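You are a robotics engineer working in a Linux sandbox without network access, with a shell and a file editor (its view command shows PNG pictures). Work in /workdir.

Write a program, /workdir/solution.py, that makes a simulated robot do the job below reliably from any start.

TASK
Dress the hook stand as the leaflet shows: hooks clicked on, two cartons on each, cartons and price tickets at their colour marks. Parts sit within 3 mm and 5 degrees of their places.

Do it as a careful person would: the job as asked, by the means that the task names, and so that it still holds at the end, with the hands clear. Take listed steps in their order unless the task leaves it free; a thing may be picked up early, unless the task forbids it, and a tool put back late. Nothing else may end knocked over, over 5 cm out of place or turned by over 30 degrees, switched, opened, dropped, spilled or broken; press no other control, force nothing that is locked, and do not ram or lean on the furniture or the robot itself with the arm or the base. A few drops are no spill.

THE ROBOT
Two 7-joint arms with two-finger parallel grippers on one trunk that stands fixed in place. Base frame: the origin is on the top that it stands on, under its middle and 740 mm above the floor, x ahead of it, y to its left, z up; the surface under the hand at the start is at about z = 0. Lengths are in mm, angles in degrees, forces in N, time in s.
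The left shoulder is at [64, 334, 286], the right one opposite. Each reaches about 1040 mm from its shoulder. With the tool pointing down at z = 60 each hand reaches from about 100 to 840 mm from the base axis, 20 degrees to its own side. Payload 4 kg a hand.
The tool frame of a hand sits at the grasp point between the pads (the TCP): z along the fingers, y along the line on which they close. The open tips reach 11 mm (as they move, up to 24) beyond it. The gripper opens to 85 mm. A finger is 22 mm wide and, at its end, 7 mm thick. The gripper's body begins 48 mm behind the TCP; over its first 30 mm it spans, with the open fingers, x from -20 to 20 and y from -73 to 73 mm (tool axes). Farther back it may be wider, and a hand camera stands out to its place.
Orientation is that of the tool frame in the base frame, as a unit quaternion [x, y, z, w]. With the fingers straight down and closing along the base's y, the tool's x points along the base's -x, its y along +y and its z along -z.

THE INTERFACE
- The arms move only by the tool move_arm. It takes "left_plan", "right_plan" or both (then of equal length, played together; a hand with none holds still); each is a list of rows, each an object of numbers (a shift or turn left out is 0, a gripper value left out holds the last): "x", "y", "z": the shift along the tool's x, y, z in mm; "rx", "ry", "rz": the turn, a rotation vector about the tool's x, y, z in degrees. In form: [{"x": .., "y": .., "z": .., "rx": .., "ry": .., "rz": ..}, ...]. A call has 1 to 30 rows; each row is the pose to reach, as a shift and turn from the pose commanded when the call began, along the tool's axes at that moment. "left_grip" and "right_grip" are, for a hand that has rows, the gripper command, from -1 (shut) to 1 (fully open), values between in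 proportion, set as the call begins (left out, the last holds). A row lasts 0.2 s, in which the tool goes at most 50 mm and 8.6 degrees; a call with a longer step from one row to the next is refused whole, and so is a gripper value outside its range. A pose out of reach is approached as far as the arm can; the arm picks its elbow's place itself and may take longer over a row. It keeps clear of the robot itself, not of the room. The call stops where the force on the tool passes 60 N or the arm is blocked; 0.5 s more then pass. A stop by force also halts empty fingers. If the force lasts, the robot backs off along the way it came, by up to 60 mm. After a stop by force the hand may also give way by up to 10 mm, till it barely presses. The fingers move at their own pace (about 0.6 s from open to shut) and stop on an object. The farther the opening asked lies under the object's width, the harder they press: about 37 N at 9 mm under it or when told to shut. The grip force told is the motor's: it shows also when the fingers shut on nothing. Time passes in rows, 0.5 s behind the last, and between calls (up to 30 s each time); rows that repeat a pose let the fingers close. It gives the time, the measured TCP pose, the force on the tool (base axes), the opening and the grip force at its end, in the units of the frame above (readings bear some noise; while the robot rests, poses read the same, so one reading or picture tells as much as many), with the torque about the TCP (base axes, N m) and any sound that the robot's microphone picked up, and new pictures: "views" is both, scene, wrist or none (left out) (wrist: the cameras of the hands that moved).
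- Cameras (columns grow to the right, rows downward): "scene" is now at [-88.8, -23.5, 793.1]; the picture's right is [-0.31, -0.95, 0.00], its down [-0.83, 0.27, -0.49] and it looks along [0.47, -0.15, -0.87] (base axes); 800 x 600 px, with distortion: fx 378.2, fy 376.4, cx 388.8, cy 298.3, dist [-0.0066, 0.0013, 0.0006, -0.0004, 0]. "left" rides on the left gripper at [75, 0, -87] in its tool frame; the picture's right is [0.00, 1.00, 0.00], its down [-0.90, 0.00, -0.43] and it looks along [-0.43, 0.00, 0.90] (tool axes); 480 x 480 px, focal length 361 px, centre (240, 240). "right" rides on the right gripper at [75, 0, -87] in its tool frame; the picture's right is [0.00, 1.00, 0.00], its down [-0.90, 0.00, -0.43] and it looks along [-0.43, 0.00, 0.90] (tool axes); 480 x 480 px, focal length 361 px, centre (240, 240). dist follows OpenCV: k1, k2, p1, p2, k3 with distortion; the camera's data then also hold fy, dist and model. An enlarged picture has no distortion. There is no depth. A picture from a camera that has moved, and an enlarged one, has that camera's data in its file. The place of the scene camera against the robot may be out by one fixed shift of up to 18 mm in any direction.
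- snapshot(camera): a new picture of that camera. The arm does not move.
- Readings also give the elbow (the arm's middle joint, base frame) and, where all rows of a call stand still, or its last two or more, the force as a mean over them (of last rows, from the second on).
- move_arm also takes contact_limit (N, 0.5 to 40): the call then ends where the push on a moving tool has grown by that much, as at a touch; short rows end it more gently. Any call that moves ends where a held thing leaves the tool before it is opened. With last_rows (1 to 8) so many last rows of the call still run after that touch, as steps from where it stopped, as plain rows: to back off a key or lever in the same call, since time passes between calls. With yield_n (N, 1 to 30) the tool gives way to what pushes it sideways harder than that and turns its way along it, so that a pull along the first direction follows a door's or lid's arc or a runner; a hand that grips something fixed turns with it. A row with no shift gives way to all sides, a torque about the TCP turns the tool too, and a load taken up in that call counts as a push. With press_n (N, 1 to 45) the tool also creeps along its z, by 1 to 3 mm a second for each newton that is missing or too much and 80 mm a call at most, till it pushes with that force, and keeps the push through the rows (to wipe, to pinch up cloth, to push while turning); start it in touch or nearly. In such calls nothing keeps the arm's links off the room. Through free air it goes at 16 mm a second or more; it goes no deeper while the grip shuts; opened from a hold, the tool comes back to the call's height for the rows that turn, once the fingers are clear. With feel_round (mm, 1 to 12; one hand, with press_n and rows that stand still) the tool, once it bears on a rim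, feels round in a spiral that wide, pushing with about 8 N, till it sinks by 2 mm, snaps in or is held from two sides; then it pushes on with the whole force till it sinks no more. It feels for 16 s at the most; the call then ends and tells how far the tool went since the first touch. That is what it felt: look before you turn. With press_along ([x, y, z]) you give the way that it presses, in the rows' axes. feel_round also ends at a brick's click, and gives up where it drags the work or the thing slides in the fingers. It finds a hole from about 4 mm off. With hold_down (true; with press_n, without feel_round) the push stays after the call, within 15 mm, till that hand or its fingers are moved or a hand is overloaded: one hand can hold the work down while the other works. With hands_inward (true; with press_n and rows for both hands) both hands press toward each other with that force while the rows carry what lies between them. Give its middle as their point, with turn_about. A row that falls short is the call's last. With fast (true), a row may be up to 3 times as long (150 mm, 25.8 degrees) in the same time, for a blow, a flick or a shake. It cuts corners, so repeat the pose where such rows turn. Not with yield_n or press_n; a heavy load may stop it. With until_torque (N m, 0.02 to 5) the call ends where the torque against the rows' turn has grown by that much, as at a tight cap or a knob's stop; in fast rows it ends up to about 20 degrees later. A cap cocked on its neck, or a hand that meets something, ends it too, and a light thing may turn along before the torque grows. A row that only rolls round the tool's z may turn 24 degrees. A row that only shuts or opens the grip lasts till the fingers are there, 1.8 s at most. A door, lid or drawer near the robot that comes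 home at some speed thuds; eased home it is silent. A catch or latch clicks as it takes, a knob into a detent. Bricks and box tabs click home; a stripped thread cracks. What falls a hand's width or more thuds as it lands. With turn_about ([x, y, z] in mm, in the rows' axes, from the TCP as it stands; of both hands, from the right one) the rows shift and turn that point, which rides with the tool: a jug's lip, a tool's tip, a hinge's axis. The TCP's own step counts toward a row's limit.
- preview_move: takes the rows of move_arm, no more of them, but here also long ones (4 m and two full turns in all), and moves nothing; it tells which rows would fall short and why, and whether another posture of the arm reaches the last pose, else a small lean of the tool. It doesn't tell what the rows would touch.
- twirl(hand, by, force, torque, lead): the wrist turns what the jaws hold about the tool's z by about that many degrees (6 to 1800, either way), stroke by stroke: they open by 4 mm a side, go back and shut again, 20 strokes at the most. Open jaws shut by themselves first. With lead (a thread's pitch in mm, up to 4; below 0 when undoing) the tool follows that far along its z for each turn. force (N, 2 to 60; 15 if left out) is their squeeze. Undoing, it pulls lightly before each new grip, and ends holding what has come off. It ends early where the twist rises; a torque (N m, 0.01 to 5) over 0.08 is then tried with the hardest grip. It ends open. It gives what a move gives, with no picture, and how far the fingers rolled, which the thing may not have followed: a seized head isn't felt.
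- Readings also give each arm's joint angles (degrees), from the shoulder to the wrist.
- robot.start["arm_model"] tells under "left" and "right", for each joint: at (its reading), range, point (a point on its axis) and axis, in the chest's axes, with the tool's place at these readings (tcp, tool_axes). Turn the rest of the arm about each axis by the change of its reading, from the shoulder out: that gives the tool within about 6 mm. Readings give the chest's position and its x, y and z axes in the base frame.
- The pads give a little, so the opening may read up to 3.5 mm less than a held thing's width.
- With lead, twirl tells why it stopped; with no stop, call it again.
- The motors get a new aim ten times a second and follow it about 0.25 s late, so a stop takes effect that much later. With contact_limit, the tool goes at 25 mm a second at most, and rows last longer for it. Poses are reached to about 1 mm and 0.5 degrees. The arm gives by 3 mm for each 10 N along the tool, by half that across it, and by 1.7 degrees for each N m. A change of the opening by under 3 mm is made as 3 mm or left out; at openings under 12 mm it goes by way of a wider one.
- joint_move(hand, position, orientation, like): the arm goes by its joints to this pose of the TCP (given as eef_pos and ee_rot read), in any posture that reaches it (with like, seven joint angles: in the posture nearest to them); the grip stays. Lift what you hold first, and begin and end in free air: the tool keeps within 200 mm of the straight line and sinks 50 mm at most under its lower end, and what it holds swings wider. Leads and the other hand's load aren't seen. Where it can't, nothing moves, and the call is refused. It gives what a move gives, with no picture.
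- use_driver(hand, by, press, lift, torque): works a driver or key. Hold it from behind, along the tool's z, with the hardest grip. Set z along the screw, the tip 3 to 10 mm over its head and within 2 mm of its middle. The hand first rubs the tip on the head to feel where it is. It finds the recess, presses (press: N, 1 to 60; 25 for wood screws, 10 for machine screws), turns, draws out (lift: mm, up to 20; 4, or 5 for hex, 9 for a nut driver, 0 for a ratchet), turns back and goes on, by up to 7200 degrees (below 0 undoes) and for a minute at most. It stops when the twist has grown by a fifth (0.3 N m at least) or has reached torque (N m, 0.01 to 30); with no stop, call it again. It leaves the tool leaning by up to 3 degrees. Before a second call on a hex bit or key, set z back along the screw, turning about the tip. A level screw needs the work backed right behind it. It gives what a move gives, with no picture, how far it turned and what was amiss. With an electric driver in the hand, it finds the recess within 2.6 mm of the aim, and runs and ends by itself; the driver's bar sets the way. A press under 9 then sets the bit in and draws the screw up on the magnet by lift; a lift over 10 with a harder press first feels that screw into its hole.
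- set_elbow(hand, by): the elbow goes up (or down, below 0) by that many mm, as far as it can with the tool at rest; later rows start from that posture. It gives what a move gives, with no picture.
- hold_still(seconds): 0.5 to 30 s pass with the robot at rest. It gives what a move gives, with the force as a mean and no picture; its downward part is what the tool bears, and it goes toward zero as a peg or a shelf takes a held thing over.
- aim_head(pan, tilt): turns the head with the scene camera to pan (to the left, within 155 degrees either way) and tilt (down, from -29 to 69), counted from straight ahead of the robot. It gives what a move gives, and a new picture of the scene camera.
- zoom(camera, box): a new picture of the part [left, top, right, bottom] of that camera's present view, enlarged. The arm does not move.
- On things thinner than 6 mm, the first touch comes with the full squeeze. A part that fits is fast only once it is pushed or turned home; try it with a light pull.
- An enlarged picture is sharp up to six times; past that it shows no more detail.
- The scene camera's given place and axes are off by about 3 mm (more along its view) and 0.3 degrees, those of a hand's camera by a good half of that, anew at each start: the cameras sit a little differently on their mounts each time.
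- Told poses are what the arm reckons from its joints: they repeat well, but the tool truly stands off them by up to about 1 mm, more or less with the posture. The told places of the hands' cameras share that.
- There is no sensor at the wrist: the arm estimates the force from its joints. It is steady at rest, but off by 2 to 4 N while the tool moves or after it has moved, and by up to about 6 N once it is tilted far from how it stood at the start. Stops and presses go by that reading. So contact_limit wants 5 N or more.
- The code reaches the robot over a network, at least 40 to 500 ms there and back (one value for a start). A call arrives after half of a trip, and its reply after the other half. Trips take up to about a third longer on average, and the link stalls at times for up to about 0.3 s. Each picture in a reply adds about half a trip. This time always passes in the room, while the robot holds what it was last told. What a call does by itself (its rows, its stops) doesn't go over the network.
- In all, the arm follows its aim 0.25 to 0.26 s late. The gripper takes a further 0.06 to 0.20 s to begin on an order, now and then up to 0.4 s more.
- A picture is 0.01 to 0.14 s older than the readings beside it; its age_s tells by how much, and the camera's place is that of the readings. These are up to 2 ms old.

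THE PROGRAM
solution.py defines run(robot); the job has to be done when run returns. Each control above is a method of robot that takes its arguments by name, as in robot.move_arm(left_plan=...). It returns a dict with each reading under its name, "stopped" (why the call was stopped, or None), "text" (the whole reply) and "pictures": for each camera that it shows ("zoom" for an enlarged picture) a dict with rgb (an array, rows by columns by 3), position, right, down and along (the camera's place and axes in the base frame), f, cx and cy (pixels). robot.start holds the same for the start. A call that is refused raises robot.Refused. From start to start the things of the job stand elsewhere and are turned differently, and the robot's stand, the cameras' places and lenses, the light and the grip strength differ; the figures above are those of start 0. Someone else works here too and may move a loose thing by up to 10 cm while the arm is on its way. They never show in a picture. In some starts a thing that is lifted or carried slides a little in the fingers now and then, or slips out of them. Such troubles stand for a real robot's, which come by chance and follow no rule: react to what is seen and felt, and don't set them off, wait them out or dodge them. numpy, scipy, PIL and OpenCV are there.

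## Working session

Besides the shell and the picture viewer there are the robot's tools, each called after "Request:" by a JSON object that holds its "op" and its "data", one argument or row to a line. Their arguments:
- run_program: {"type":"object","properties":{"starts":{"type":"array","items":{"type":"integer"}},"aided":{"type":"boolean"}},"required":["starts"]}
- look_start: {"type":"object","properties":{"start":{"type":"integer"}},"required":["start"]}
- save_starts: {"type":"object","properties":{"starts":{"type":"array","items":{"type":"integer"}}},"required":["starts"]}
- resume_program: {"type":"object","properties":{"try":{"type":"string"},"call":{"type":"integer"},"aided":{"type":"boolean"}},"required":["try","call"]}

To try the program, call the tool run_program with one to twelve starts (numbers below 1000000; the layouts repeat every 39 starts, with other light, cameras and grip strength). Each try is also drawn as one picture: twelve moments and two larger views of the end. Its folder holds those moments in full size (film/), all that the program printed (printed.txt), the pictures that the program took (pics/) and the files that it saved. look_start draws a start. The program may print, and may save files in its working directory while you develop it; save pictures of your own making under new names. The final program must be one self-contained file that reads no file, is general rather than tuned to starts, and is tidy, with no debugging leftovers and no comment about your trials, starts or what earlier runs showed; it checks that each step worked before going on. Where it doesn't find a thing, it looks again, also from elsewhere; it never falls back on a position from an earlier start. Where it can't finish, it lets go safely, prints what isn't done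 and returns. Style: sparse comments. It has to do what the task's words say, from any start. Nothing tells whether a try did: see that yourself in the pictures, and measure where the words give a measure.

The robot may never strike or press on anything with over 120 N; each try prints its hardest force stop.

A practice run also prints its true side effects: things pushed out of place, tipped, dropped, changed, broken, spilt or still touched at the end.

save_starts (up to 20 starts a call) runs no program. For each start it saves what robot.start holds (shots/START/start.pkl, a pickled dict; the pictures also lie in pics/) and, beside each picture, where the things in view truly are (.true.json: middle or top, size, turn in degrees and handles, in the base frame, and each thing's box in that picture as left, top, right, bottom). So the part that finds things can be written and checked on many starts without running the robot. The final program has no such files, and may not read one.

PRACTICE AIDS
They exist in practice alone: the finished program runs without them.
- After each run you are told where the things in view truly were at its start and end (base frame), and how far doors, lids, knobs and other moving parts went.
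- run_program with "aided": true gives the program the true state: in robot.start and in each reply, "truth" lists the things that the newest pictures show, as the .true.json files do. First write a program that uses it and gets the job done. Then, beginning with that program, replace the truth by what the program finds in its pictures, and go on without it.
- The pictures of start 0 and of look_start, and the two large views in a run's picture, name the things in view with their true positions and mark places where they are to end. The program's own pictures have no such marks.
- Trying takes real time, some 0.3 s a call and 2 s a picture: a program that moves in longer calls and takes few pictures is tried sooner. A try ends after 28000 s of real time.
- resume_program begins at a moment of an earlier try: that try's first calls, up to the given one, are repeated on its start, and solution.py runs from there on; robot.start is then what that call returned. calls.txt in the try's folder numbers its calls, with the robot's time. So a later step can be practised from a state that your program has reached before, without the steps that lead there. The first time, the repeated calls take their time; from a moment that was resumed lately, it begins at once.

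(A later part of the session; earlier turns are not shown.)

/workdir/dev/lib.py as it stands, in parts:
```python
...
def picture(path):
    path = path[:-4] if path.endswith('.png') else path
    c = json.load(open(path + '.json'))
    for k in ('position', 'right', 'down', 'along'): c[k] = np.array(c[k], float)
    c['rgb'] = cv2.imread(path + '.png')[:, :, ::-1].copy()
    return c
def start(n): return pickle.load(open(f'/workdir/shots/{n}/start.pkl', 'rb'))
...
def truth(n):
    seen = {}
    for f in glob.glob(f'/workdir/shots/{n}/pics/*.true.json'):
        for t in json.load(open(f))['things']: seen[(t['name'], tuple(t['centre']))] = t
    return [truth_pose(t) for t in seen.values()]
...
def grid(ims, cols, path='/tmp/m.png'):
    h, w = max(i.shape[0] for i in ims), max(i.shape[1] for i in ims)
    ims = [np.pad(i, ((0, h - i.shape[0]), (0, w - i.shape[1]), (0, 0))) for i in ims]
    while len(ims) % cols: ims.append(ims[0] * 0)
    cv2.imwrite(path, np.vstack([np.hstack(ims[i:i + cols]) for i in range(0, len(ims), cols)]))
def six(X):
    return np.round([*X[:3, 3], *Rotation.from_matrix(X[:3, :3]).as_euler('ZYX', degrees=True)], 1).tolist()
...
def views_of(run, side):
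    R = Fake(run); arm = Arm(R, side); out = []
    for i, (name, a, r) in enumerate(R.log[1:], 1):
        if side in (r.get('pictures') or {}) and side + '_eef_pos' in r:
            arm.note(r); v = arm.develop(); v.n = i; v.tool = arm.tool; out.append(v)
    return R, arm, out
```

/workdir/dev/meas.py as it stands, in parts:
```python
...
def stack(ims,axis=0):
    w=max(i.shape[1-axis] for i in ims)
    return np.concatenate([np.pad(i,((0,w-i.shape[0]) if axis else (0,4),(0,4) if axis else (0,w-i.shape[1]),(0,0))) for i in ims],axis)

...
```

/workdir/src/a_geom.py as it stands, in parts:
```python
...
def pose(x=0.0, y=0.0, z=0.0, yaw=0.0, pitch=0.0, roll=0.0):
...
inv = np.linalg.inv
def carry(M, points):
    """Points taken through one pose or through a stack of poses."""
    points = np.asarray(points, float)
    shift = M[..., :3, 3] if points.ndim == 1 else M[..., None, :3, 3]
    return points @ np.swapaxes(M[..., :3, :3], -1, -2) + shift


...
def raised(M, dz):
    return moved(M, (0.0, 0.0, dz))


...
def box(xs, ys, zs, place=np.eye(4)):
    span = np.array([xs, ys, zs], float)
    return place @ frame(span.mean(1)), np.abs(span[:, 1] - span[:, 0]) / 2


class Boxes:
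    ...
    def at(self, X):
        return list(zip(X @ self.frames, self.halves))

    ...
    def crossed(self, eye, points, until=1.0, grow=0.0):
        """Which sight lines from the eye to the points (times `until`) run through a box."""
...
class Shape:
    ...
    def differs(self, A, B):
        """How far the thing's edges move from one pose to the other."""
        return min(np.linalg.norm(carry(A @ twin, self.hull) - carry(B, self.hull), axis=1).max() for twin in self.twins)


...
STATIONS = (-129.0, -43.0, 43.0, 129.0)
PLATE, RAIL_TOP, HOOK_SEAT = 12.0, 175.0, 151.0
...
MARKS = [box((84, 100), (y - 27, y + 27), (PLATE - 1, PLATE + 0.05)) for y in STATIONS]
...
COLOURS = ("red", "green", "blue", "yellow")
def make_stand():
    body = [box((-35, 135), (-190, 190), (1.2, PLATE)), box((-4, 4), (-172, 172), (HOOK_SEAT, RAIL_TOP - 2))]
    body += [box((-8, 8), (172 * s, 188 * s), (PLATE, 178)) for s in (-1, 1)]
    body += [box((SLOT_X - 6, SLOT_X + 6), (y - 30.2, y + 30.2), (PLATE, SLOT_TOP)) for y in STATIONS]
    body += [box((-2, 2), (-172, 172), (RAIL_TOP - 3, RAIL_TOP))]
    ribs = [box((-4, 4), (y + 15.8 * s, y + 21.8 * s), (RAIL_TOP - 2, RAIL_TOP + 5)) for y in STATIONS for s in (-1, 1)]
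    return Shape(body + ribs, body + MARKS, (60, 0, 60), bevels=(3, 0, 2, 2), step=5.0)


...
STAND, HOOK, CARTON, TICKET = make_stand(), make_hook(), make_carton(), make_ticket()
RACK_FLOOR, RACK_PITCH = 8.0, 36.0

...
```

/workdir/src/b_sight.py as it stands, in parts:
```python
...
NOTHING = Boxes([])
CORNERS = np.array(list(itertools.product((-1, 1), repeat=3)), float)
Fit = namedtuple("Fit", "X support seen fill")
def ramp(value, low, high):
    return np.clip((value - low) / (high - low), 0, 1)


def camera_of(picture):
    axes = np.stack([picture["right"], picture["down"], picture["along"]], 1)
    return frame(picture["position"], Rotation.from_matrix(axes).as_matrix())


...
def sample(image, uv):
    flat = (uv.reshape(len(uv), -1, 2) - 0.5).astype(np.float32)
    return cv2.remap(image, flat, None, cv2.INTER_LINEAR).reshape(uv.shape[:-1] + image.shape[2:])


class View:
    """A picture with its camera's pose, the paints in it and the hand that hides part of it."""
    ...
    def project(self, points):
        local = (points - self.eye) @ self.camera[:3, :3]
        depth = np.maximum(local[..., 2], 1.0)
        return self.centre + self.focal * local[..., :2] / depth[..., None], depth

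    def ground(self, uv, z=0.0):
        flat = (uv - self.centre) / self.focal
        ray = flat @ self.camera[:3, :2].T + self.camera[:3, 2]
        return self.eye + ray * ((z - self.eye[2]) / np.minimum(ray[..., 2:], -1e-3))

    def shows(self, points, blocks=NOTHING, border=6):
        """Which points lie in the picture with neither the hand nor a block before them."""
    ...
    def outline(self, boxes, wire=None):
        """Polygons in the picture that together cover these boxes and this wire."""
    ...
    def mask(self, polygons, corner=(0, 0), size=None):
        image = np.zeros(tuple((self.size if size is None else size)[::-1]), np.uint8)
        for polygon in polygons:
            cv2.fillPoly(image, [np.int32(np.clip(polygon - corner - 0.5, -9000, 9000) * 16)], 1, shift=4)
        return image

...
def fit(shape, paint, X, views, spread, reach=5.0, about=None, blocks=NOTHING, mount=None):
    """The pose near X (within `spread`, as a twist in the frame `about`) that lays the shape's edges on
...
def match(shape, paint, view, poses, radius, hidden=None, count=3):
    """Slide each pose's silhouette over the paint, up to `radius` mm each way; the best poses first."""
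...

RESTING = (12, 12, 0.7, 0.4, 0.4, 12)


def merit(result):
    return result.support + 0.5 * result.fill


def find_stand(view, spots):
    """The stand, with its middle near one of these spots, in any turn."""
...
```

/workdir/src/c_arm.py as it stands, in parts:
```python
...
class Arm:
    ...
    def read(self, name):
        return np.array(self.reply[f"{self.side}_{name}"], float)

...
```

```bash
cd /workdir && python3 - <<'EOF'
p='/workdir/src/a_geom.py'
s=open(p).read()
s=s.replace("(HOOK_SEAT, RAIL_TOP - 2))]","(HOOK_SEAT - 0.3, RAIL_TOP - 1.7))]").replace("box((-2, 2), (-172, 172), (RAIL_TOP - 3, RAIL_TOP))","box((-2.5, 2.5), (-172, 172), (RAIL_TOP - 3, RAIL_TOP - 0.3))")
s=s.replace("RACK_FLOOR, RACK_PITCH = 8.0, 36.0","RACK_FLOOR = 8.0\nPOCKET = Boxes([box((-6, 6), (-30, 30), (-RACK_FLOOR, 9))])")
open(p,'w').write(s)
p='/workdir/src/b_sight.py'
s=open(p).read()
s=s[:s.index('\n\nRESTING =')]
s+='''

def merit(result):
    return result.support + 0.5 * result.fill
'''
open(p,'w').write(s)
EOF
cat > src/d_world.py <<'EOF'
# ---------------------------------------------------------------- what stands where

CELL = 20.0
GRID = np.stack(np.meshgrid(np.arange(-700, 900, CELL), np.arange(-1300, 1300, CELL), [0.0], indexing="ij"), -1)[:, :, 0]
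RESTING = (10, 10, 0.7, 0.5, 0.5, 12)
HEAD_POLE = [box((-50, 50), (-48, 48), (0, 90)), box((-110, 82), (-30, 30), (80, 120)),
             box((-110, 22), (-25, 25), (115, 850))]


class Part:
    def __init__(self, shape, paint):
        self.shape, self.paint = shape, paint
        self.X = None
        self.range = math.inf
        self.place = self.on_stand = None

    @property
    def middle(self):
        return carry(self.X, self.shape.middle)

    def boxes(self):
        return self.shape.solid.at(self.X) + pocket(self.shape, self.X)


def pocket(shape, X):
    """The rack's pocket round the foot of a ticket that stands in it."""
    return POCKET.at(X) if shape is TICKET and X[2, 2] > 0.9 and abs(X[2, 3] - RACK_FLOOR) < 2.5 else []


def find_stand(view, spots, blocks=NOTHING):
    """The stand, in any turn, with its middle near one of these spots."""
    hits = []
    for spot in spots:
        poses = [pose(*spot, 0, yaw) @ pose(-STAND.middle[0]) for yaw in range(0, 360, 15)]
        hits += match(STAND, "stand", view, poses, 70, count=2)
    hits = sorted(hits, key=lambda hit: -hit[0])[:8]
    fits = [fit(STAND, "stand", X, [view], (30, 30, 6, 0.3, 0.3, 12), 20, blocks=blocks) for _, X in hits]
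    return max(fits, key=merit, default=Fit(None, 0.0, 0, 0.0))


class World:
    def __init__(self, stand, own_base, other_base):
        self.stand = stand
        self.parts = [Part(HOOK, "metal") for _ in STATIONS]
        self.parts += [Part(shape, colour) for shape in (CARTON, CARTON, TICKET) for colour in COLOURS]
        self.own_base = [box((-48, 48), (-48, 48), (0, 345), pose(*own_base[:2]))]
        self.robot = HEAD_POLE + [box((-48, 48), (-48, 48), (0, 170), pose(*other_base[:2])),
                                  box((-130, 55), (-95, 95), (170, 800), pose(*other_base[:2]))]
        self.bare = np.zeros(GRID.shape[:2], np.uint8)
        self.top, self.room, self.strangers = None, [], []

    def known(self, without=()):
        return [part for part in self.parts if part.X is not None and part not in without]

    def things(self, without=()):
        return [b for part in self.known(without) for b in part.boxes()]

    def obstacles(self, without=()):
        fixed = self.robot + self.own_base + self.room + self.strangers
        return Boxes(STAND.solid.at(self.stand) + self.things(without) + fixed)

    def screens(self, without=()):
        """What may stand between a camera and a part."""
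        seen = [b for part in self.known(without) for b in part.shape.drawn.at(part.X) + pocket(part.shape, part.X)]
        return seen + STAND.solid.at(self.stand) + HEAD_POLE[:2] + self.own_base

    def set_stand(self, S):
        self.stand = S
        for part in self.parts:
            if part.on_stand is not None:
                part.X = S @ part.on_stand

    def on_top(self, points, margin=0.0):
        low, high = self.top
        return np.all((points[..., :2] > low + margin) & (points[..., :2] < high - margin), axis=-1)

    def chart(self, view):
        """Note where this view shows bare table; from that, the top's outline and what else stands on it."""
        cells = GRID.reshape(-1, 3)
        uv, depth = view.project(cells)
        paint = cv2.blur(view.paint("table") * ramp(view.light, -0.9, -0.6), (7, 7))
        bare = view.shows(cells) & (depth < 1100) & (sample(paint, uv) > 0.93)
        self.bare |= bare.reshape(self.bare.shape)
        _, labels, stats, _ = cv2.connectedComponentsWithStats(
            cv2.morphologyEx(self.bare, cv2.MORPH_OPEN, np.ones((3, 3))), connectivity=4)
        top = np.isin(labels, 1 + np.flatnonzero(stats[1:, cv2.CC_STAT_AREA] > 60))
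        rows, columns = np.flatnonzero(top.sum(1) > 14), np.flatnonzero(top.sum(0) > 5)
        if not len(rows) or not len(columns):
            return
        low, high = GRID[rows[0], columns[0], :2] - CELL / 2, GRID[rows[-1], columns[-1], :2] + CELL / 2
        self.top = low, high
        far, tall = 3000, (-100, 2000)
        self.room = [box((-far, low[0]), (-far, far), tall), box((-far, far), (-far, low[1] - 170), tall),
                     box((-far, far), (high[1] + 170, far), tall)]
        unseen = self.on_top(GRID) & (self.bare == 0)
        explained = Boxes(STAND.solid.at(self.stand) + self.things() + self.robot + self.own_base)
        unseen &= ~explained.crossed(np.array([0, 0, 1e6]), cells, 1.0, 25.0).reshape(unseen.shape)
        unseen = cv2.morphologyEx(np.uint8(unseen), cv2.MORPH_OPEN, np.ones((5, 5)))
        self.strangers = []
        for x, row in zip(GRID[:, 0, 0], unseen):
            ends = GRID[0, :, 1][np.flatnonzero(np.diff(row, prepend=0))].reshape(-1, 2) - CELL / 2
            self.strangers += [box((x - CELL / 2, x + CELL / 2), ys, (0, 280)) for ys in ends]

    def measure(self, part, X, views, reach=6.0, spread=RESTING):
        blocks = Boxes(self.screens([part]) + pocket(part.shape, X))
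        return fit(part.shape, part.paint, X, views, spread, reach, blocks=blocks)

    def check(self, view, skip=()):
        """Measure anew the loose parts in this view; forget those that have gone, and look for them."""
        for part in self.known(skip):
            distance = np.linalg.norm(part.middle - view.eye)
            if part.on_stand is not None or distance > 600 or not view.shows(part.middle[None], border=0)[0]:
                continue
            result = self.measure(part, part.X, [view], 5.0)
            if is_sound(result, part.shape):
                if distance < part.range + 30 or part.shape.differs(part.X, result.X) > 6:
                    part.X, part.range = result.X, distance
            elif result.seen > 15 and (result.fill < 0.1 or result.support < 0.3):
                part.X = None
        self.search(view, skip)

    def search(self, view, skip=()):
        """Look in this view for the parts whose places aren't known."""
        for paint in (*COLOURS, "metal"):
            wanted = [part for part in self.parts if part.paint == paint and part.X is None and part not in skip]
            if not wanted:
                continue
            hidden = self.explained(view, paint)
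            for spot in self.blobs(view, paint, hidden):
                kinds = {part.shape: part for part in wanted}.values()
                found = [(self.identify(view, part, spot, hidden), part) for part in kinds]
                found = [(result, part) for result, part in found if is_sound(result, part.shape)]
                if found:
                    result, part = max(found, key=lambda pair: merit(pair[0]))
                    part.X, part.range = result.X, np.linalg.norm(result.X[:3, 3] - view.eye)
                    wanted.remove(part)
                    hidden = self.explained(view, paint)

    def explained(self, view, paint):
        """The pixels whose paint is accounted for by known things."""
        boxes = [b for part in self.known() if paint in ("metal", part.paint) for b in part.shape.solid.at(part.X)]
        if paint == "metal":
            boxes += STAND.solid.at(self.stand) + HEAD_POLE[:2] + self.own_base
        else:
            boxes += Boxes(MARKS).at(self.stand)
        return cv2.dilate(view.mask(view.outline(boxes)), np.ones((7, 7))).astype(np.float32)

    def blobs(self, view, paint, hidden):
        """Middles of the patches of this paint that could be a part on the table."""
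        patches = np.uint8(view.paint(paint) * (1 - hidden) > 0.5)
        _, _, stats, middles = cv2.connectedComponentsWithStats(cv2.morphologyEx(patches, cv2.MORPH_CLOSE, np.ones((3, 3))))
        spots = view.ground(middles[1:] + 0.5, 25.0)
        distance = np.linalg.norm(spots - view.eye, axis=1)
        area = stats[1:, cv2.CC_STAT_AREA] * (view.project(spots)[1] / view.focal[0]) ** 2
        ok = (area > 130) & (area < (3500 if paint == "metal" else 16000)) & (distance < 650) & self.on_top(spots, -30)
        return [middles[1 + i] + 0.5 for i in np.argsort(-area) if ok[i]][:8]

    def identify(self, view, part, spot, hidden):
        """The best resting pose of the part at this spot in the picture."""
        shape, poses = part.shape, []
        x, y, _ = carry(inv(self.stand), view.ground(spot, PLATE))
        floor = PLATE if -35 < x < 135 and abs(y) < 190 else 0.0
        rests = [raised(rest, floor) for rest in shape.rests]
        rests += [raised(shape.rests[0], RACK_FLOOR)] * (shape is TICKET)
        for rest in rests:
            x, y, _ = view.ground(spot, carry(rest, shape.middle)[2])
            upright = rest[2, 2] > 0.9
            poses += [pose(x, y, 0, yaw) @ rest for yaw in range(0, 360 // len(shape.twins) if upright else 360, 12)]
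        hits = match(shape, part.paint, view, poses, 30, hidden, count=4)
        fits = [self.measure(part, X, [view]) for score, X in hits if score > 0.3]
        return max(fits, key=merit, default=Fit(None, 0.0, 0, 0.0))


def is_sound(result, shape):
    return result.support > 0.72 and result.fill > 0.45 and result.seen > (70 if shape is HOOK else 40)
EOF
cat > /tmp/t.py <<'EOF'
import sys,time; sys.path.insert(0,'/workdir/dev')
from lib import *
ims=[];maps=[]
KIND={HOOK:'hook',CARTON:'carton',TICKET:'ticket'}
for n,S0 in ((0,(255,-300)),(4,(155,-250)),(12,(155,-300)),(13,(305,-250)),(19,(155,200)),(20,(205,-300))):
    side='left' if n==19 else 'right'
    R,arm,vs=views_of(f'011_start{n}',side)
    c0=vs[2].camera
    r=fit(STAND,'stand',pose(*S0),vs[2:5],(20,20,.1,.02,.02,3),12,mount=(2,2,3,.2,.2,.2))
    trim=inv(c0)@vs[2].camera
    for v in vs[:2]+vs[5:]: v.camera=v.camera@trim
    print(n,'stand',six(r.X),'trim',six(trim))
    b=arm.reach.shoulder
    W=World(r.X,b,b*(1,-1,1))
    p=R.start['pictures']['scene']; W.chart(View(p,camera_of(p)))
    t=time.time()
    for v in vs:
        W.chart(v); before={p:p.X for p in W.parts}; W.check(v)
        lost=[(KIND[p.shape],p.paint) for p in W.parts if p.X is None and before[p] is not None]
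        print('  view',v.n,len(W.known()),round(time.time()-t,1),lost,end=';')
    W.chart(vs[-1])
    print('\n  top',W.top[0]-S0,W.top[1]-S0,len(W.strangers))
    T=truth(n); out=[]
    for p in W.parts:
        if p.X is None: out.append(f'MISSING {KIND[p.shape]} {p.paint}'); continue
        d=min([p.shape.differs(p.X,X) for k,c,X in T if k==KIND[p.shape] and c==p.paint],default=-1)
        out.append(f'{KIND[p.shape][0]}{p.paint[0]} {d:.1f}')
    print('  ',' | '.join(out))
    m=np.dstack([W.bare*200]*3).astype(np.uint8); m=cv2.resize(m,None,fx=4,fy=4,interpolation=0)
    px=lambda P:np.int32((P[...,1::-1]-GRID[0,0,1::-1])/CELL*4+2)
    for F,h in W.strangers+W.things(): cv2.polylines(m,[cv2.convexHull(px(carry(F,CORNERS*h)))],True,(0,0,255))
    cv2.rectangle(m,px(W.top[0]),px(W.top[1]),(0,255,0))
    maps.append(m[::-1,::-1])
grid(maps,3)
EOF
python3 /tmp/t.py
```

```text
0 stand [255.0, -301.3, -0.0, 0.0, -0.0, -0.0] trim [-0.2, -1.0, -0.1, -0.0, -0.0, 0.1]
  view 2 3 3.0 [];  view 3 5 5.7 [];  view 4 5 7.2 [];  view 5 6 9.4 [];  view 6 7 10.6 [];  view 7 11 13.7 [];  view 8 12 15.3 [];  view 10 12 16.4 [];
  top [-485. -690.] [255. 690.] 22
   MISSING hook metal | MISSING hook metal | MISSING hook metal | hm 1.9 | cr 2.3 | cg 1.7 | cb 2.9 | cy 2.5 | cr 1.7 | cg 1.3 | cb 2.4 | cy 1.9 | tr 11.4 | tg 9.4 | MISSING ticket blue | ty 2.2
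4 stand [154.3, -249.7, -0.0, 0.1, 0.0, 0.0] trim [-1.3, -0.6, -4.6, 0.0, -0.0, 0.3]
  view 2 5 2.5 [];  view 3 7 4.8 [];  view 4 7 6.7 [('hook', 'metal')];  view 5 8 8.3 [];  view 6 9 9.4 [];  view 7 13 11.0 [];  view 9 14 11.6 [];  view 11 11 12.9 [('hook', 'metal'), ('ticket', 'green'), ('ticket', 'yellow')];
  top [-485. -700.] [255. 700.] 17
   MISSING hook metal | MISSING hook metal | hm 2.0 | hm 1.7 | cr 2.0 | cg 3.7 | cb 1.7 | cy 3.6 | cr 1.1 | cg 0.7 | cb 0.8 | cy 1.5 | tr 10.5 | MISSING ticket green | MISSING ticket blue | MISSING ticket yellow
12 stand [154.8, -301.1, 0.0, 0.1, 0.0, -0.0] trim [1.1, 0.4, 0.4, 0.0, 0.1, 0.1]
  view 2 5 2.5 [];  view 3 5 4.6 [];  view 4 7 5.9 [];  view 5 7 7.5 [];  view 6 8 8.6 [];  view 7 14 10.4 [];  view 8 14 11.3 [];  view 10 12 12.1 [('hook', 'metal'), ('ticket', 'green')];
  top [-485. -690.] [255. 690.] 26
   MISSING hook metal | MISSING hook metal | hm 126.5 | hm 1.0 | cr 1.0 | cg 2.0 | cb 0.9 | cy 1.2 | cr 1.0 | cg 1.4 | cb 0.8 | cy 1.5 | tr 8.9 | MISSING ticket green | MISSING ticket blue | ty 1.5
13 stand [303.6, -250.5, -0.0, 0.0, -0.0, -0.0] trim [0.0, 1.9, 2.6, -0.1, -0.2, -0.1]
  view 3 4 3.0 [];  view 5 7 6.1 [('ticket', 'red')];  view 6 7 6.7 [];  view 7 7 8.6 [('hook', 'metal')];  view 8 7 9.5 [];  view 9 12 11.8 [];  view 10 14 13.5 [];  view 11 15 13.9 [];
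  top [-495. -700.] [245. 700.] 10
   MISSING hook metal | hm 1.7 | hm 2.1 | hm 1.4 | cr 1.5 | cg 1.1 | cb 1.2 | cy 0.8 | cr 2.1 | cg 1.9 | cb 1.2 | cy 2.3 | tr 9.7 | tg 9.6 | tb 8.5 | ty 1.3
19 stand [153.9, 200.2, -0.0, -0.1, 0.0, 0.0] trim [-0.5, -0.6, -2.9, -0.0, -0.1, -0.0]
  view 3 7 2.2 [];  view 5 7 2.8 [];  view 6 8 3.8 [];  view 7 9 5.2 [];  view 8 9 5.6 [];  view 9 15 7.1 [];  view 11 15 7.3 [];  view 12 14 7.6 [('ticket', 'green')];
  top [-505. -690.] [255. 710.] 29
   hm 0.9 | hm 42.1 | hm 2.0 | hm 1.3 | cr 2.1 | cg 0.7 | cb 2.2 | cy 2.0 | cr 1.5 | cg 1.1 | cb 1.0 | cy 2.0 | tr 1.5 | MISSING ticket green | MISSING ticket blue | ty 2.4
20 stand [203.6, -299.3, 0.0, -0.0, 0.0, 0.0] trim [1.2, -0.7, 1.1, 0.0, 0.1, 0.2]
  view 2 4 3.8 [];  view 3 5 5.9 [];  view 4 7 7.0 [];  view 5 7 8.4 [];  view 6 7 9.0 [];  view 7 11 11.0 [];  view 8 12 12.0 [];  view 10 13 13.1 [];
  top [-495. -690.] [245. 690.] 25
   MISSING hook metal | MISSING hook metal | MISSING hook metal | hm 1.5 | cr 0.7 | cg 1.6 | cb 1.6 | cy 1.4 | cr 1.7 | cg 2.4 | cb 1.9 | cy 843.2 | tr 1.3 | tg 1.5 | tb 8.2 | ty 10.0
```

View /tmp/m.png

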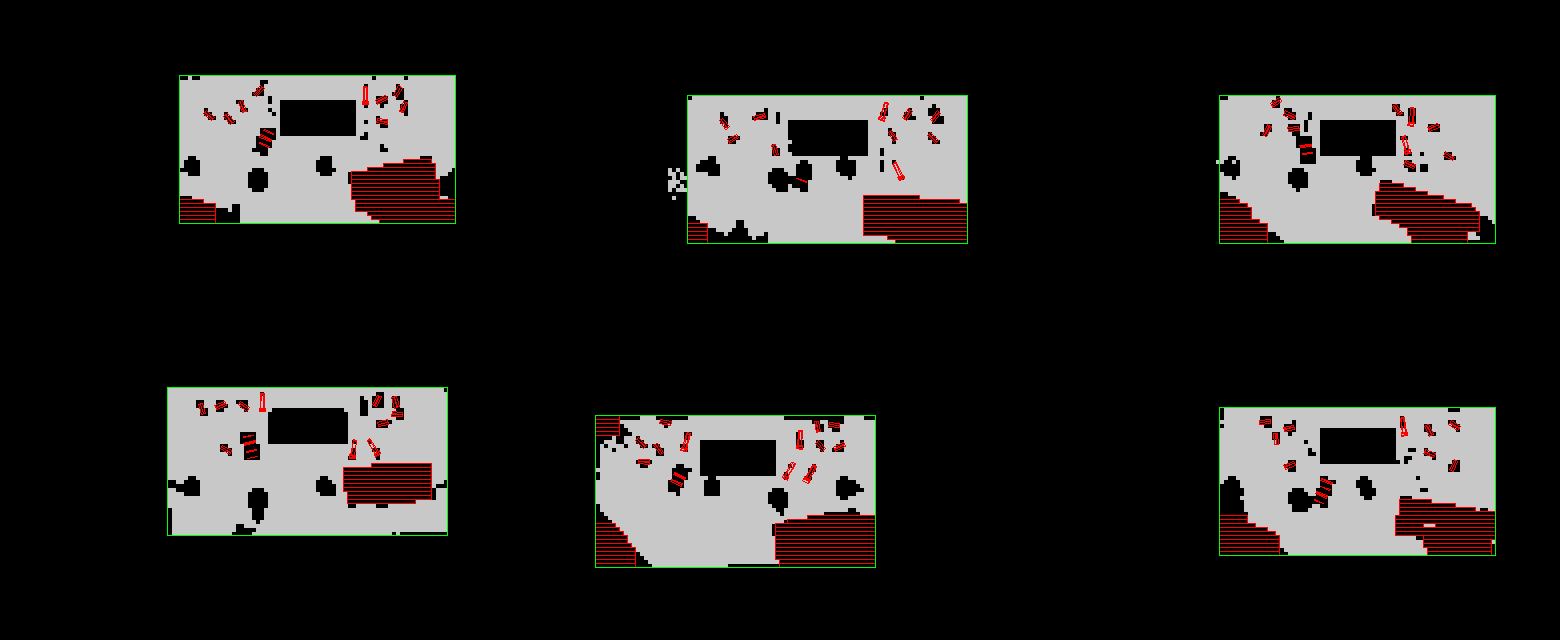

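```bash
cd /workdir; ls; wc -l src/*.py dev/*; cat src/a_geom.py
```

```text
__pycache__
dev
pics
runs
shots
solution.py
src
start0
  329 src/a_geom.py
  247 src/b_sight.py
   98 src/c_arm.py
  175 src/d_world.py
   52 dev/ba.py
   89 dev/base.py
    9 dev/build.sh
   31 dev/kin.py
   78 dev/lib.py
   62 dev/meas.py
   17 dev/mont.py
   38 dev/trace.py
 1225 total
"""Dress the hook stand in the leaflet's order: hooks, back cartons, front cartons, tickets.

Lengths are in mm and angles in degrees; poses are 4 x 4 matrices in the base frame.
"""
import itertools
import math
from collections import namedtuple

import cv2
import numpy as np
from scipy.spatial.transform import Rotation


class Trouble(Exception):
    """A step did not work out; the caller looks again and plans anew."""


# ---------------------------------------------------------------- geometry

def pose(x=0.0, y=0.0, z=0.0, yaw=0.0, pitch=0.0, roll=0.0):
    a, b, c = math.radians(yaw), math.radians(pitch), math.radians(roll)
    ca, sa, cb, sb, cc, sc = math.cos(a), math.sin(a), math.cos(b), math.sin(b), math.cos(c), math.sin(c)
    return np.array([[ca * cb, ca * sb * sc - sa * cc, ca * sb * cc + sa * sc, x],
                     [sa * cb, sa * sb * sc + ca * cc, sa * sb * cc - ca * sc, y],
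                     [-sb, cb * sc, cb * cc, z],
                     [0.0, 0.0, 0.0, 1.0]])


def frame(position, axes=np.eye(3)):
    M = np.eye(4)
    M[:3, :3], M[:3, 3] = axes, position
    return M


inv = np.linalg.inv


def carry(M, points):
    """Points taken through one pose or through a stack of poses."""
    points = np.asarray(points, float)
    shift = M[..., :3, 3] if points.ndim == 1 else M[..., None, :3, 3]
    return points @ np.swapaxes(M[..., :3, :3], -1, -2) + shift


def unit(v):
    return v / (np.linalg.norm(v, axis=-1, keepdims=True) + 1e-9)


def moved(M, shift):
    return frame(M[:3, 3] + shift, M[:3, :3])


def raised(M, dz):
    return moved(M, (0.0, 0.0, dz))


def heading(M):
    return math.degrees(math.atan2(M[1, 0], M[0, 0]))


def apart(A, B, at=(0.0, 0.0, 0.0)):
    """Distance (of the point `at`) and angle between two poses."""
    cosine = (np.trace(A[:3, :3].T @ B[:3, :3]) - 1) / 2
    return np.linalg.norm(carry(A, at) - carry(B, at)), math.degrees(math.acos(np.clip(cosine, -1, 1)))


def between(A, B, s):
    turn = Rotation.from_matrix(A[:3, :3].T @ B[:3, :3]).as_rotvec()
    return frame(A[:3, 3] + s * (B[:3, 3] - A[:3, 3]), A[:3, :3] @ Rotation.from_rotvec(s * turn).as_matrix())


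def line(A, B, step, turn=8.0):
    """Poses from A (left out) to B."""
    distance, angle = apart(A, B)
    n = max(1, math.ceil(distance / step), math.ceil(angle / turn))
    return [between(A, B, i / n) for i in range(1, n + 1)]


def box(xs, ys, zs, place=np.eye(4)):
    span = np.array([xs, ys, zs], float)
    return place @ frame(span.mean(1)), np.abs(span[:, 1] - span[:, 0]) / 2


class Boxes:
    def __init__(self, boxes):
        boxes = list(boxes)
        self.frames = np.array([b[0] for b in boxes]).reshape(-1, 4, 4)
        self.halves = np.array([b[1] for b in boxes]).reshape(-1, 3)

    def __iter__(self):
        return zip(self.frames, self.halves)

    def at(self, X):
        return list(zip(X @ self.frames, self.halves))

    def local(self, points, pick=slice(None)):
        F = self.frames[pick]
        return (points[None] - F[:, None, :3, 3]) @ F[:, :3, :3]

    def clearance(self, centres, radii):
        """Smallest gap between any of these balls and any box."""
        radii = np.broadcast_to(radii, centres.shape[:-1]).ravel()
        centres = centres.reshape(-1, 3)
        extent = (np.abs(self.frames[:, :3, :3]) @ self.halves[..., None])[..., 0]
        middle, gap = self.frames[:, :3, 3], 60.0
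        low, high = (centres - radii[:, None]).min(0) - gap, (centres + radii[:, None]).max(0) + gap
        near = np.all((middle + extent > low) & (middle - extent < high), axis=1)
        if not near.any():
            return gap
        out = np.abs(self.local(centres, near)) - self.halves[near, None]
        distance = np.linalg.norm(np.maximum(out, 0), axis=2) + np.minimum(out.max(2), 0)
        return min(gap, float((distance - radii).min()))

    def crossed(self, eye, points, until=1.0, grow=0.0):
        """Which sight lines from the eye to the points (times `until`) run through a box."""
        if not len(self.frames) or not len(points):
            return np.zeros(len(points), bool)
        start = self.local(eye[None])
        way = self.local(points) - start
        way[np.abs(way) < 1e-9] = 1e-9
        half = self.halves[:, None] + grow
        a, b = (-half - start) / way, (half - start) / way
        enter, leave = np.minimum(a, b).max(2), np.maximum(a, b).min(2)
        return ((enter < leave) & (enter < until) & (leave > 0)).any(0)


# ---------------------------------------------------------------- the things

class Shape:
    """Boxes that bound a thing, and points along the edges by which a camera knows it."""

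    def __init__(self, solid, drawn, middle, bevels=(), wire=None, step=3.0, rests=(), two_faced=False):
        self.solid, self.drawn, self.wire = Boxes(solid), Boxes(drawn), wire
        self.middle = np.array(middle, float)
        self.twins = [pose(), pose(yaw=180)] if two_faced else [pose()]
        rows, inner = [], []
        for (F, half), bevel in itertools.zip_longest(self.drawn, bevels, fillvalue=0.0):
            ticks = [np.linspace(-0.75, 0.75, 2 + int(h / step / 2)) * h if h > 4 else [0] for h in half]
            inner += list(carry(F, list(itertools.product(*ticks))))
            for a in np.flatnonzero(half > 2.4):
                b, c = (a + 1) % 3, (a + 2) % 3
                n = max(1, round(2 * (half[a] - 1) / step))
                for sb, sc, t in itertools.product((-1, 1), (-1, 1), (np.arange(n) + 0.5) / n * 2 - 1):
                    p = np.zeros(3)
                    p[[a, b, c]] = t * (half[a] - 1), sb * half[b], sc * half[c]
                    rows.append([*carry(F, p), *F[:3, a], *(sb * F[:3, b]), *(sc * F[:3, c]), bevel, 0])
        if wire is not None:
            for (p, q), side in itertools.product(zip(wire, wire[1:]), (-1, 1)):
                rows.append([*((p + q) / 2), *unit(q - p), *np.zeros(6), WIRE, side])
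        rows = np.array(rows)
        self.points, self.along, self.face_a, self.face_b = np.split(rows[:, :12], 4, axis=1)
        self.radius, self.side = rows[:, 12], rows[:, 13]
        self.hull, self.inner = self.points[::max(1, len(rows) // 70)], np.array(inner)
        self.rests = [self.laid(turn) for turn in rests]

    def laid(self, turn):
        """The thing so turned and lying on z = 0, its middle over the origin."""
        lowest = (carry(turn, self.points)[:, 2] - WIRE * np.abs(self.side)).min()
        x, y, _ = carry(turn, self.middle)
        return moved(turn, (-x, -y, -lowest))

    def differs(self, A, B):
        """How far the thing's edges move from one pose to the other."""
        return min(np.linalg.norm(carry(A @ twin, self.hull) - carry(B, self.hull), axis=1).max() for twin in self.twins)


# Stand: origin on the table under the middle of the rail, x to its front.
STATIONS = (-129.0, -43.0, 43.0, 129.0)
PLATE, RAIL_TOP, HOOK_SEAT = 12.0, 175.0, 151.0
SLOT_X, SLOT_TOP = 118.0, 21.7
MARKS = [box((84, 100), (y - 27, y + 27), (PLATE - 1, PLATE + 0.05)) for y in STATIONS]
CARTON_X = (27.3, 55.3)
# Hook: origin under the middle of the clip, x along the loop.
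WIRE, WIRE_SLOPE, HOOK_TIP = 2.0, 5.0, 85.0
LOOP = pose(7.15, 0, 2.0, pitch=-WIRE_SLOPE)
# Carton and ticket: origin under their middle, x through their faces.
EYE_LOW, EYE_TOP = 78.0, 89.0
COLOURS = ("red", "green", "blue", "yellow")


def make_stand():
    body = [box((-35, 135), (-190, 190), (1.2, PLATE)), box((-4, 4), (-172, 172), (HOOK_SEAT - 0.3, RAIL_TOP - 1.7))]
    body += [box((-8, 8), (172 * s, 188 * s), (PLATE, 178)) for s in (-1, 1)]
    body += [box((SLOT_X - 6, SLOT_X + 6), (y - 30.2, y + 30.2), (PLATE, SLOT_TOP)) for y in STATIONS]
    body += [box((-2.5, 2.5), (-172, 172), (RAIL_TOP - 3, RAIL_TOP - 0.3))]
    ribs = [box((-4, 4), (y + 15.8 * s, y + 21.8 * s), (RAIL_TOP - 2, RAIL_TOP + 5)) for y in STATIONS for s in (-1, 1)]
    return Shape(body + ribs, body + MARKS, (60, 0, 60), bevels=(3, 0, 2, 2), step=5.0)


def make_hook():
    clip = [box((4.15 * s, 7.15 * s), (-15, 15), (0, 24)) for s in (-1, 1)] + [box((-7.15, 7.15), (-15, 15), (24, 28))]
    side = np.linspace(1, 68, 23)
    bend = np.radians(np.linspace(-90, 90, 9)[1:-1])
    wire = [(s, -8, 0) for s in side] + [(68 + 8 * math.cos(a), 8 * math.sin(a), 0) for a in bend]
    wire += [(s, 8, 0) for s in side[::-1]]
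    loop = [box((0, 74), (6 * s, 10 * s), (-2, 2), LOOP) for s in (-1, 1)] + [box((73, 78), (-8, 8), (-2, 2), LOOP)]
    rests = [pose(pitch=WIRE_SLOPE), pose(pitch=-90), pose(pitch=4, roll=90), pose(pitch=4, roll=-90),
             pose(pitch=13, roll=180)]
    return Shape(clip + loop, clip, (30, 0, 10), bevels=(0, 0, 1), wire=carry(LOOP, wire), rests=rests)


def make_carton():
    body, tab = box((-11, 11), (-27, 27), (0, 68)), (-1.2, 1.2)
    rim = [box(tab, (-23, 23), (68, EYE_LOW)), box(tab, (-23, 23), (EYE_TOP, 97))]
    rim += [box(tab, (14 * s, 23 * s), (EYE_LOW - 1, EYE_TOP + 1)) for s in (-1, 1)]
    return Shape([body, box(tab, (-23, 23), (68, 97))], [body] + rim, (0, 0, 45),
                 rests=[pose(), pose(pitch=-90), pose(roll=90)], two_faced=True)


def make_ticket():
    card = [box((-1.5, 1.5), (-25, 25), (0, 38))]
    return Shape(card, card, (0, 0, 19), step=2.0, rests=[pose(), pose(pitch=-90)], two_faced=True)


STAND, HOOK, CARTON, TICKET = make_stand(), make_hook(), make_carton(), make_ticket()
RACK_FLOOR = 8.0
POCKET = Boxes([box((-6, 6), (-30, 30), (-RACK_FLOOR, 9))])


# ---------------------------------------------------------------- the hand

FULL_GAP = 85.0
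CAMERA = frame((75, 0, -87), np.array([[0, 1, 0], [-0.9023, 0, -0.4311], [-0.4311, 0, 0.9023]]).T)
CAMERA_SQUINT = 25.54


def tip_reach(gap):
    """How far the finger tips stand beyond the TCP at this opening."""
    return math.sqrt(57.5 ** 2 - (gap / 2 - 5.7) ** 2) - 33.0


def hand_balls(gap):
    """Balls (x, y, z, radius in the tool frame) that fill the gripper, its camera and the wrist."""
    g, t = gap / 2, tip_reach(gap)
    knuckle = np.array([np.interp(gap, (0, 34, 58, 85), (56, 61, 62.5, 62)),
                        np.interp(gap, (0, 34, 58, 85), (-61, -70, -77, -87))])
    heel, outer, root = np.array([g + 7.5, t - 43]), np.array([g + 25.5, t - 50]), np.array([13.0, -78.0])
    finger = [(x, g + 3.6, t - 3.5 - z, 3.6) for x in (-7.5, -2.5, 2.5, 7.5) for z in range(0, 31, 6)]
    finger += [(x, g + 8, t - z, 5.5) for x in (-3, 3) for z in (10, 18, 26, 34)]
    for a, b, n, xs in ((heel, outer, 2, (-7, 7)), (outer, knuckle, 6, (-7, 7)), (heel, root, 5, (-13, 0, 13))):
        finger += [(x, *(a + (b - a) * s), 7.0) for x in xs for s in np.linspace(0, 1, n + 1)[:n + (b is knuckle)]]
    finger += [(0, 10, -63, 15), (0, 23, -80, 20), (0, 48, -80, 9), (56, 11, -149, 17), (56, 33, -149, 17)]
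    body = [(0, 0, -z, 40) for z in (120, 150, 185, 220)] + [(0, 0, -z, 48) for z in (265, 309)]
    body += [(-42, 0, -92, 19), (-42, 0, -112, 19), (81, 0, -100, 21), (48, 0, -118, 9), (62, 0, -112, 9)]
    finger = np.array(finger)
    return np.vstack([finger, finger * (1, -1, 1, 1), body])


def pinch(tip, lean, width, turn=0.0):
    """Tool pose that puts the finger tips at `tip`, closing along y, wrist and camera leaning toward +x."""
    return pose(yaw=turn) @ pose(*tip, pitch=lean, roll=180) @ pose(z=-tip_reach(width))


def looking(target, distance, side, slant):
    """Tool pose whose camera sees the target from the heading `side`, `slant` away from straight above."""
    R = pose(yaw=side, pitch=slant - CAMERA_SQUINT, roll=180)
    return moved(R, np.array(target, float) - carry(R @ CAMERA, (0, 0, distance)))


class Reach:
    """The arm with its elbow up: joint angles, room to the joint limits and where the links lie."""

    def __init__(self, model, chest):
        points = np.array(model["point"]) + chest
        self.shoulder = np.array([points[0, 0], points[0, 1], points[1, 2]])
        self.upper = np.linalg.norm(points[3] - points[1])
        self.fore = np.linalg.norm(points[5] - points[3])
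        self.hand = np.linalg.norm(np.array(model["tcp"]) + chest - points[5])
        self.sense = np.sign(model["axis"][0][2])

    def wrist(self, tools):
        return tools[..., :3, 3] - self.hand * tools[..., :3, 2]

    def solve(self, tools):
        tools = np.reshape(tools, (-1, 4, 4))
        w = self.wrist(tools) - self.shoulder
        out, d = np.hypot(w[:, 0], w[:, 1]), np.linalg.norm(w, axis=1)
        swing = np.arctan2(w[:, 1], w[:, 0])
        bend = np.arccos(np.clip((d ** 2 - self.upper ** 2 - self.fore ** 2) / (2 * self.upper * self.fore), -1, 1))
        lift = np.arctan2(out, w[:, 2]) - np.arctan2(self.fore * np.sin(bend), self.upper + self.fore * np.cos(bend))
        forearm = Rotation.from_euler("ZY", np.stack([swing, lift + bend], 1)).as_matrix()
        Q = np.swapaxes(forearm, 1, 2) @ tools[:, :3, :3]
        twist, nod = np.arctan2(Q[:, 1, 2], Q[:, 0, 2]), np.arccos(np.clip(Q[:, 2, 2], -1, 1))
        spin = np.arctan2(-Q[:, 2, 1], Q[:, 2, 0])
        s = self.sense
        q = np.degrees(np.stack([s * swing, lift, 0 * lift, bend, -s * twist, nod, -s * spin], 1))
        room = np.min([150 - np.abs(q[:, 0]), q[:, 1] + 30, (q[:, 3] - 18) / 2, (141.5 - q[:, 3]) * 2,
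                       110 - np.abs(q[:, 4]), q[:, 5] - 14, (112 - q[:, 5]) * 1.5, (160 - np.abs(q[:, 6])) / 2,
                       (out - 120) / 4], axis=0)
        elbow = self.shoulder + self.upper * np.stack(
            [np.sin(lift) * np.cos(swing), np.sin(lift) * np.sin(swing), np.cos(lift)], 1)
        return q, room, elbow

    def room(self, tools):
        return float(self.solve(tools)[1].min())

    def links(self, tools):
        elbow = self.solve(tools)[2][:, None]
        wrist = self.wrist(np.reshape(tools, (-1, 4, 4)))[:, None]
        s = np.linspace(0, 1, 5)[None, :, None]
        return np.concatenate([wrist + (elbow - wrist) * s, elbow + (self.shoulder - elbow) * s[:, 1:3]], axis=1)

    def split(self, tool):
        """The tool's turn as tilt and spin against the direction in which the arm points."""
        w = self.wrist(tool) - self.shoulder
        R = (pose(yaw=math.degrees(math.atan2(w[1], w[0])), roll=180)[:3, :3]).T @ tool[:3, :3]
        axis = np.cross((0, 0, 1), R[:, 2])
        tilt = unit(axis) * math.atan2(np.linalg.norm(axis), R[2, 2])
        rest = Rotation.from_rotvec(tilt).as_matrix().T @ R
        return np.append(tilt, math.atan2(rest[1, 0], rest[0, 0]))

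    def arc(self, A, B, height, slope, bulge):
        """Poses from A to B: up to `height` at `slope`, the wrist bulging aside, the spin never wrapping."""
        a, b = self.wrist(A)[:2], self.wrist(B)[:2]
        from_turn, to_turn = self.split(A), self.split(B)
        length = np.linalg.norm(b - a)
        run = max(length, np.linalg.norm((B - A)[:2, 3]), 30.0)
        n = math.ceil(max(run / 25, np.degrees(np.linalg.norm(to_turn - from_turn)) / 8, 3))
        s = np.linspace(0, 1, n + 1)
        aside = unit(np.array([a[1] - b[1], b[0] - a[0]]))
        xy = a + np.outer(s, b - a) + np.outer(bulge * np.sin(np.pi * s), aside)
        turn = from_turn + np.outer(s, to_turn - from_turn)
        out = xy - self.shoulder[:2]
        R = (Rotation.from_euler("ZX", np.stack([np.arctan2(out[:, 1], out[:, 0]), 0 * s + np.pi], 1))
             * Rotation.from_rotvec(turn[:, :3]) * Rotation.from_rotvec(np.outer(turn[:, 3], (0, 0, 1)))).as_matrix()
        z = np.minimum(height, np.minimum(A[2, 3] + slope * (run * s + 5), B[2, 3] + slope * (run * (1 - s) + 5)))
        z = np.maximum(z, A[2, 3] + s * (B[2, 3] - A[2, 3]))
        way = [frame((*(p + self.hand * r[:2, 2]), h), r) for p, r, h in zip(xy, R, z)]
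        return np.array([M for P, Q in zip([A] + way, way + [B]) for M in line(P, Q, 30, 12)])
```

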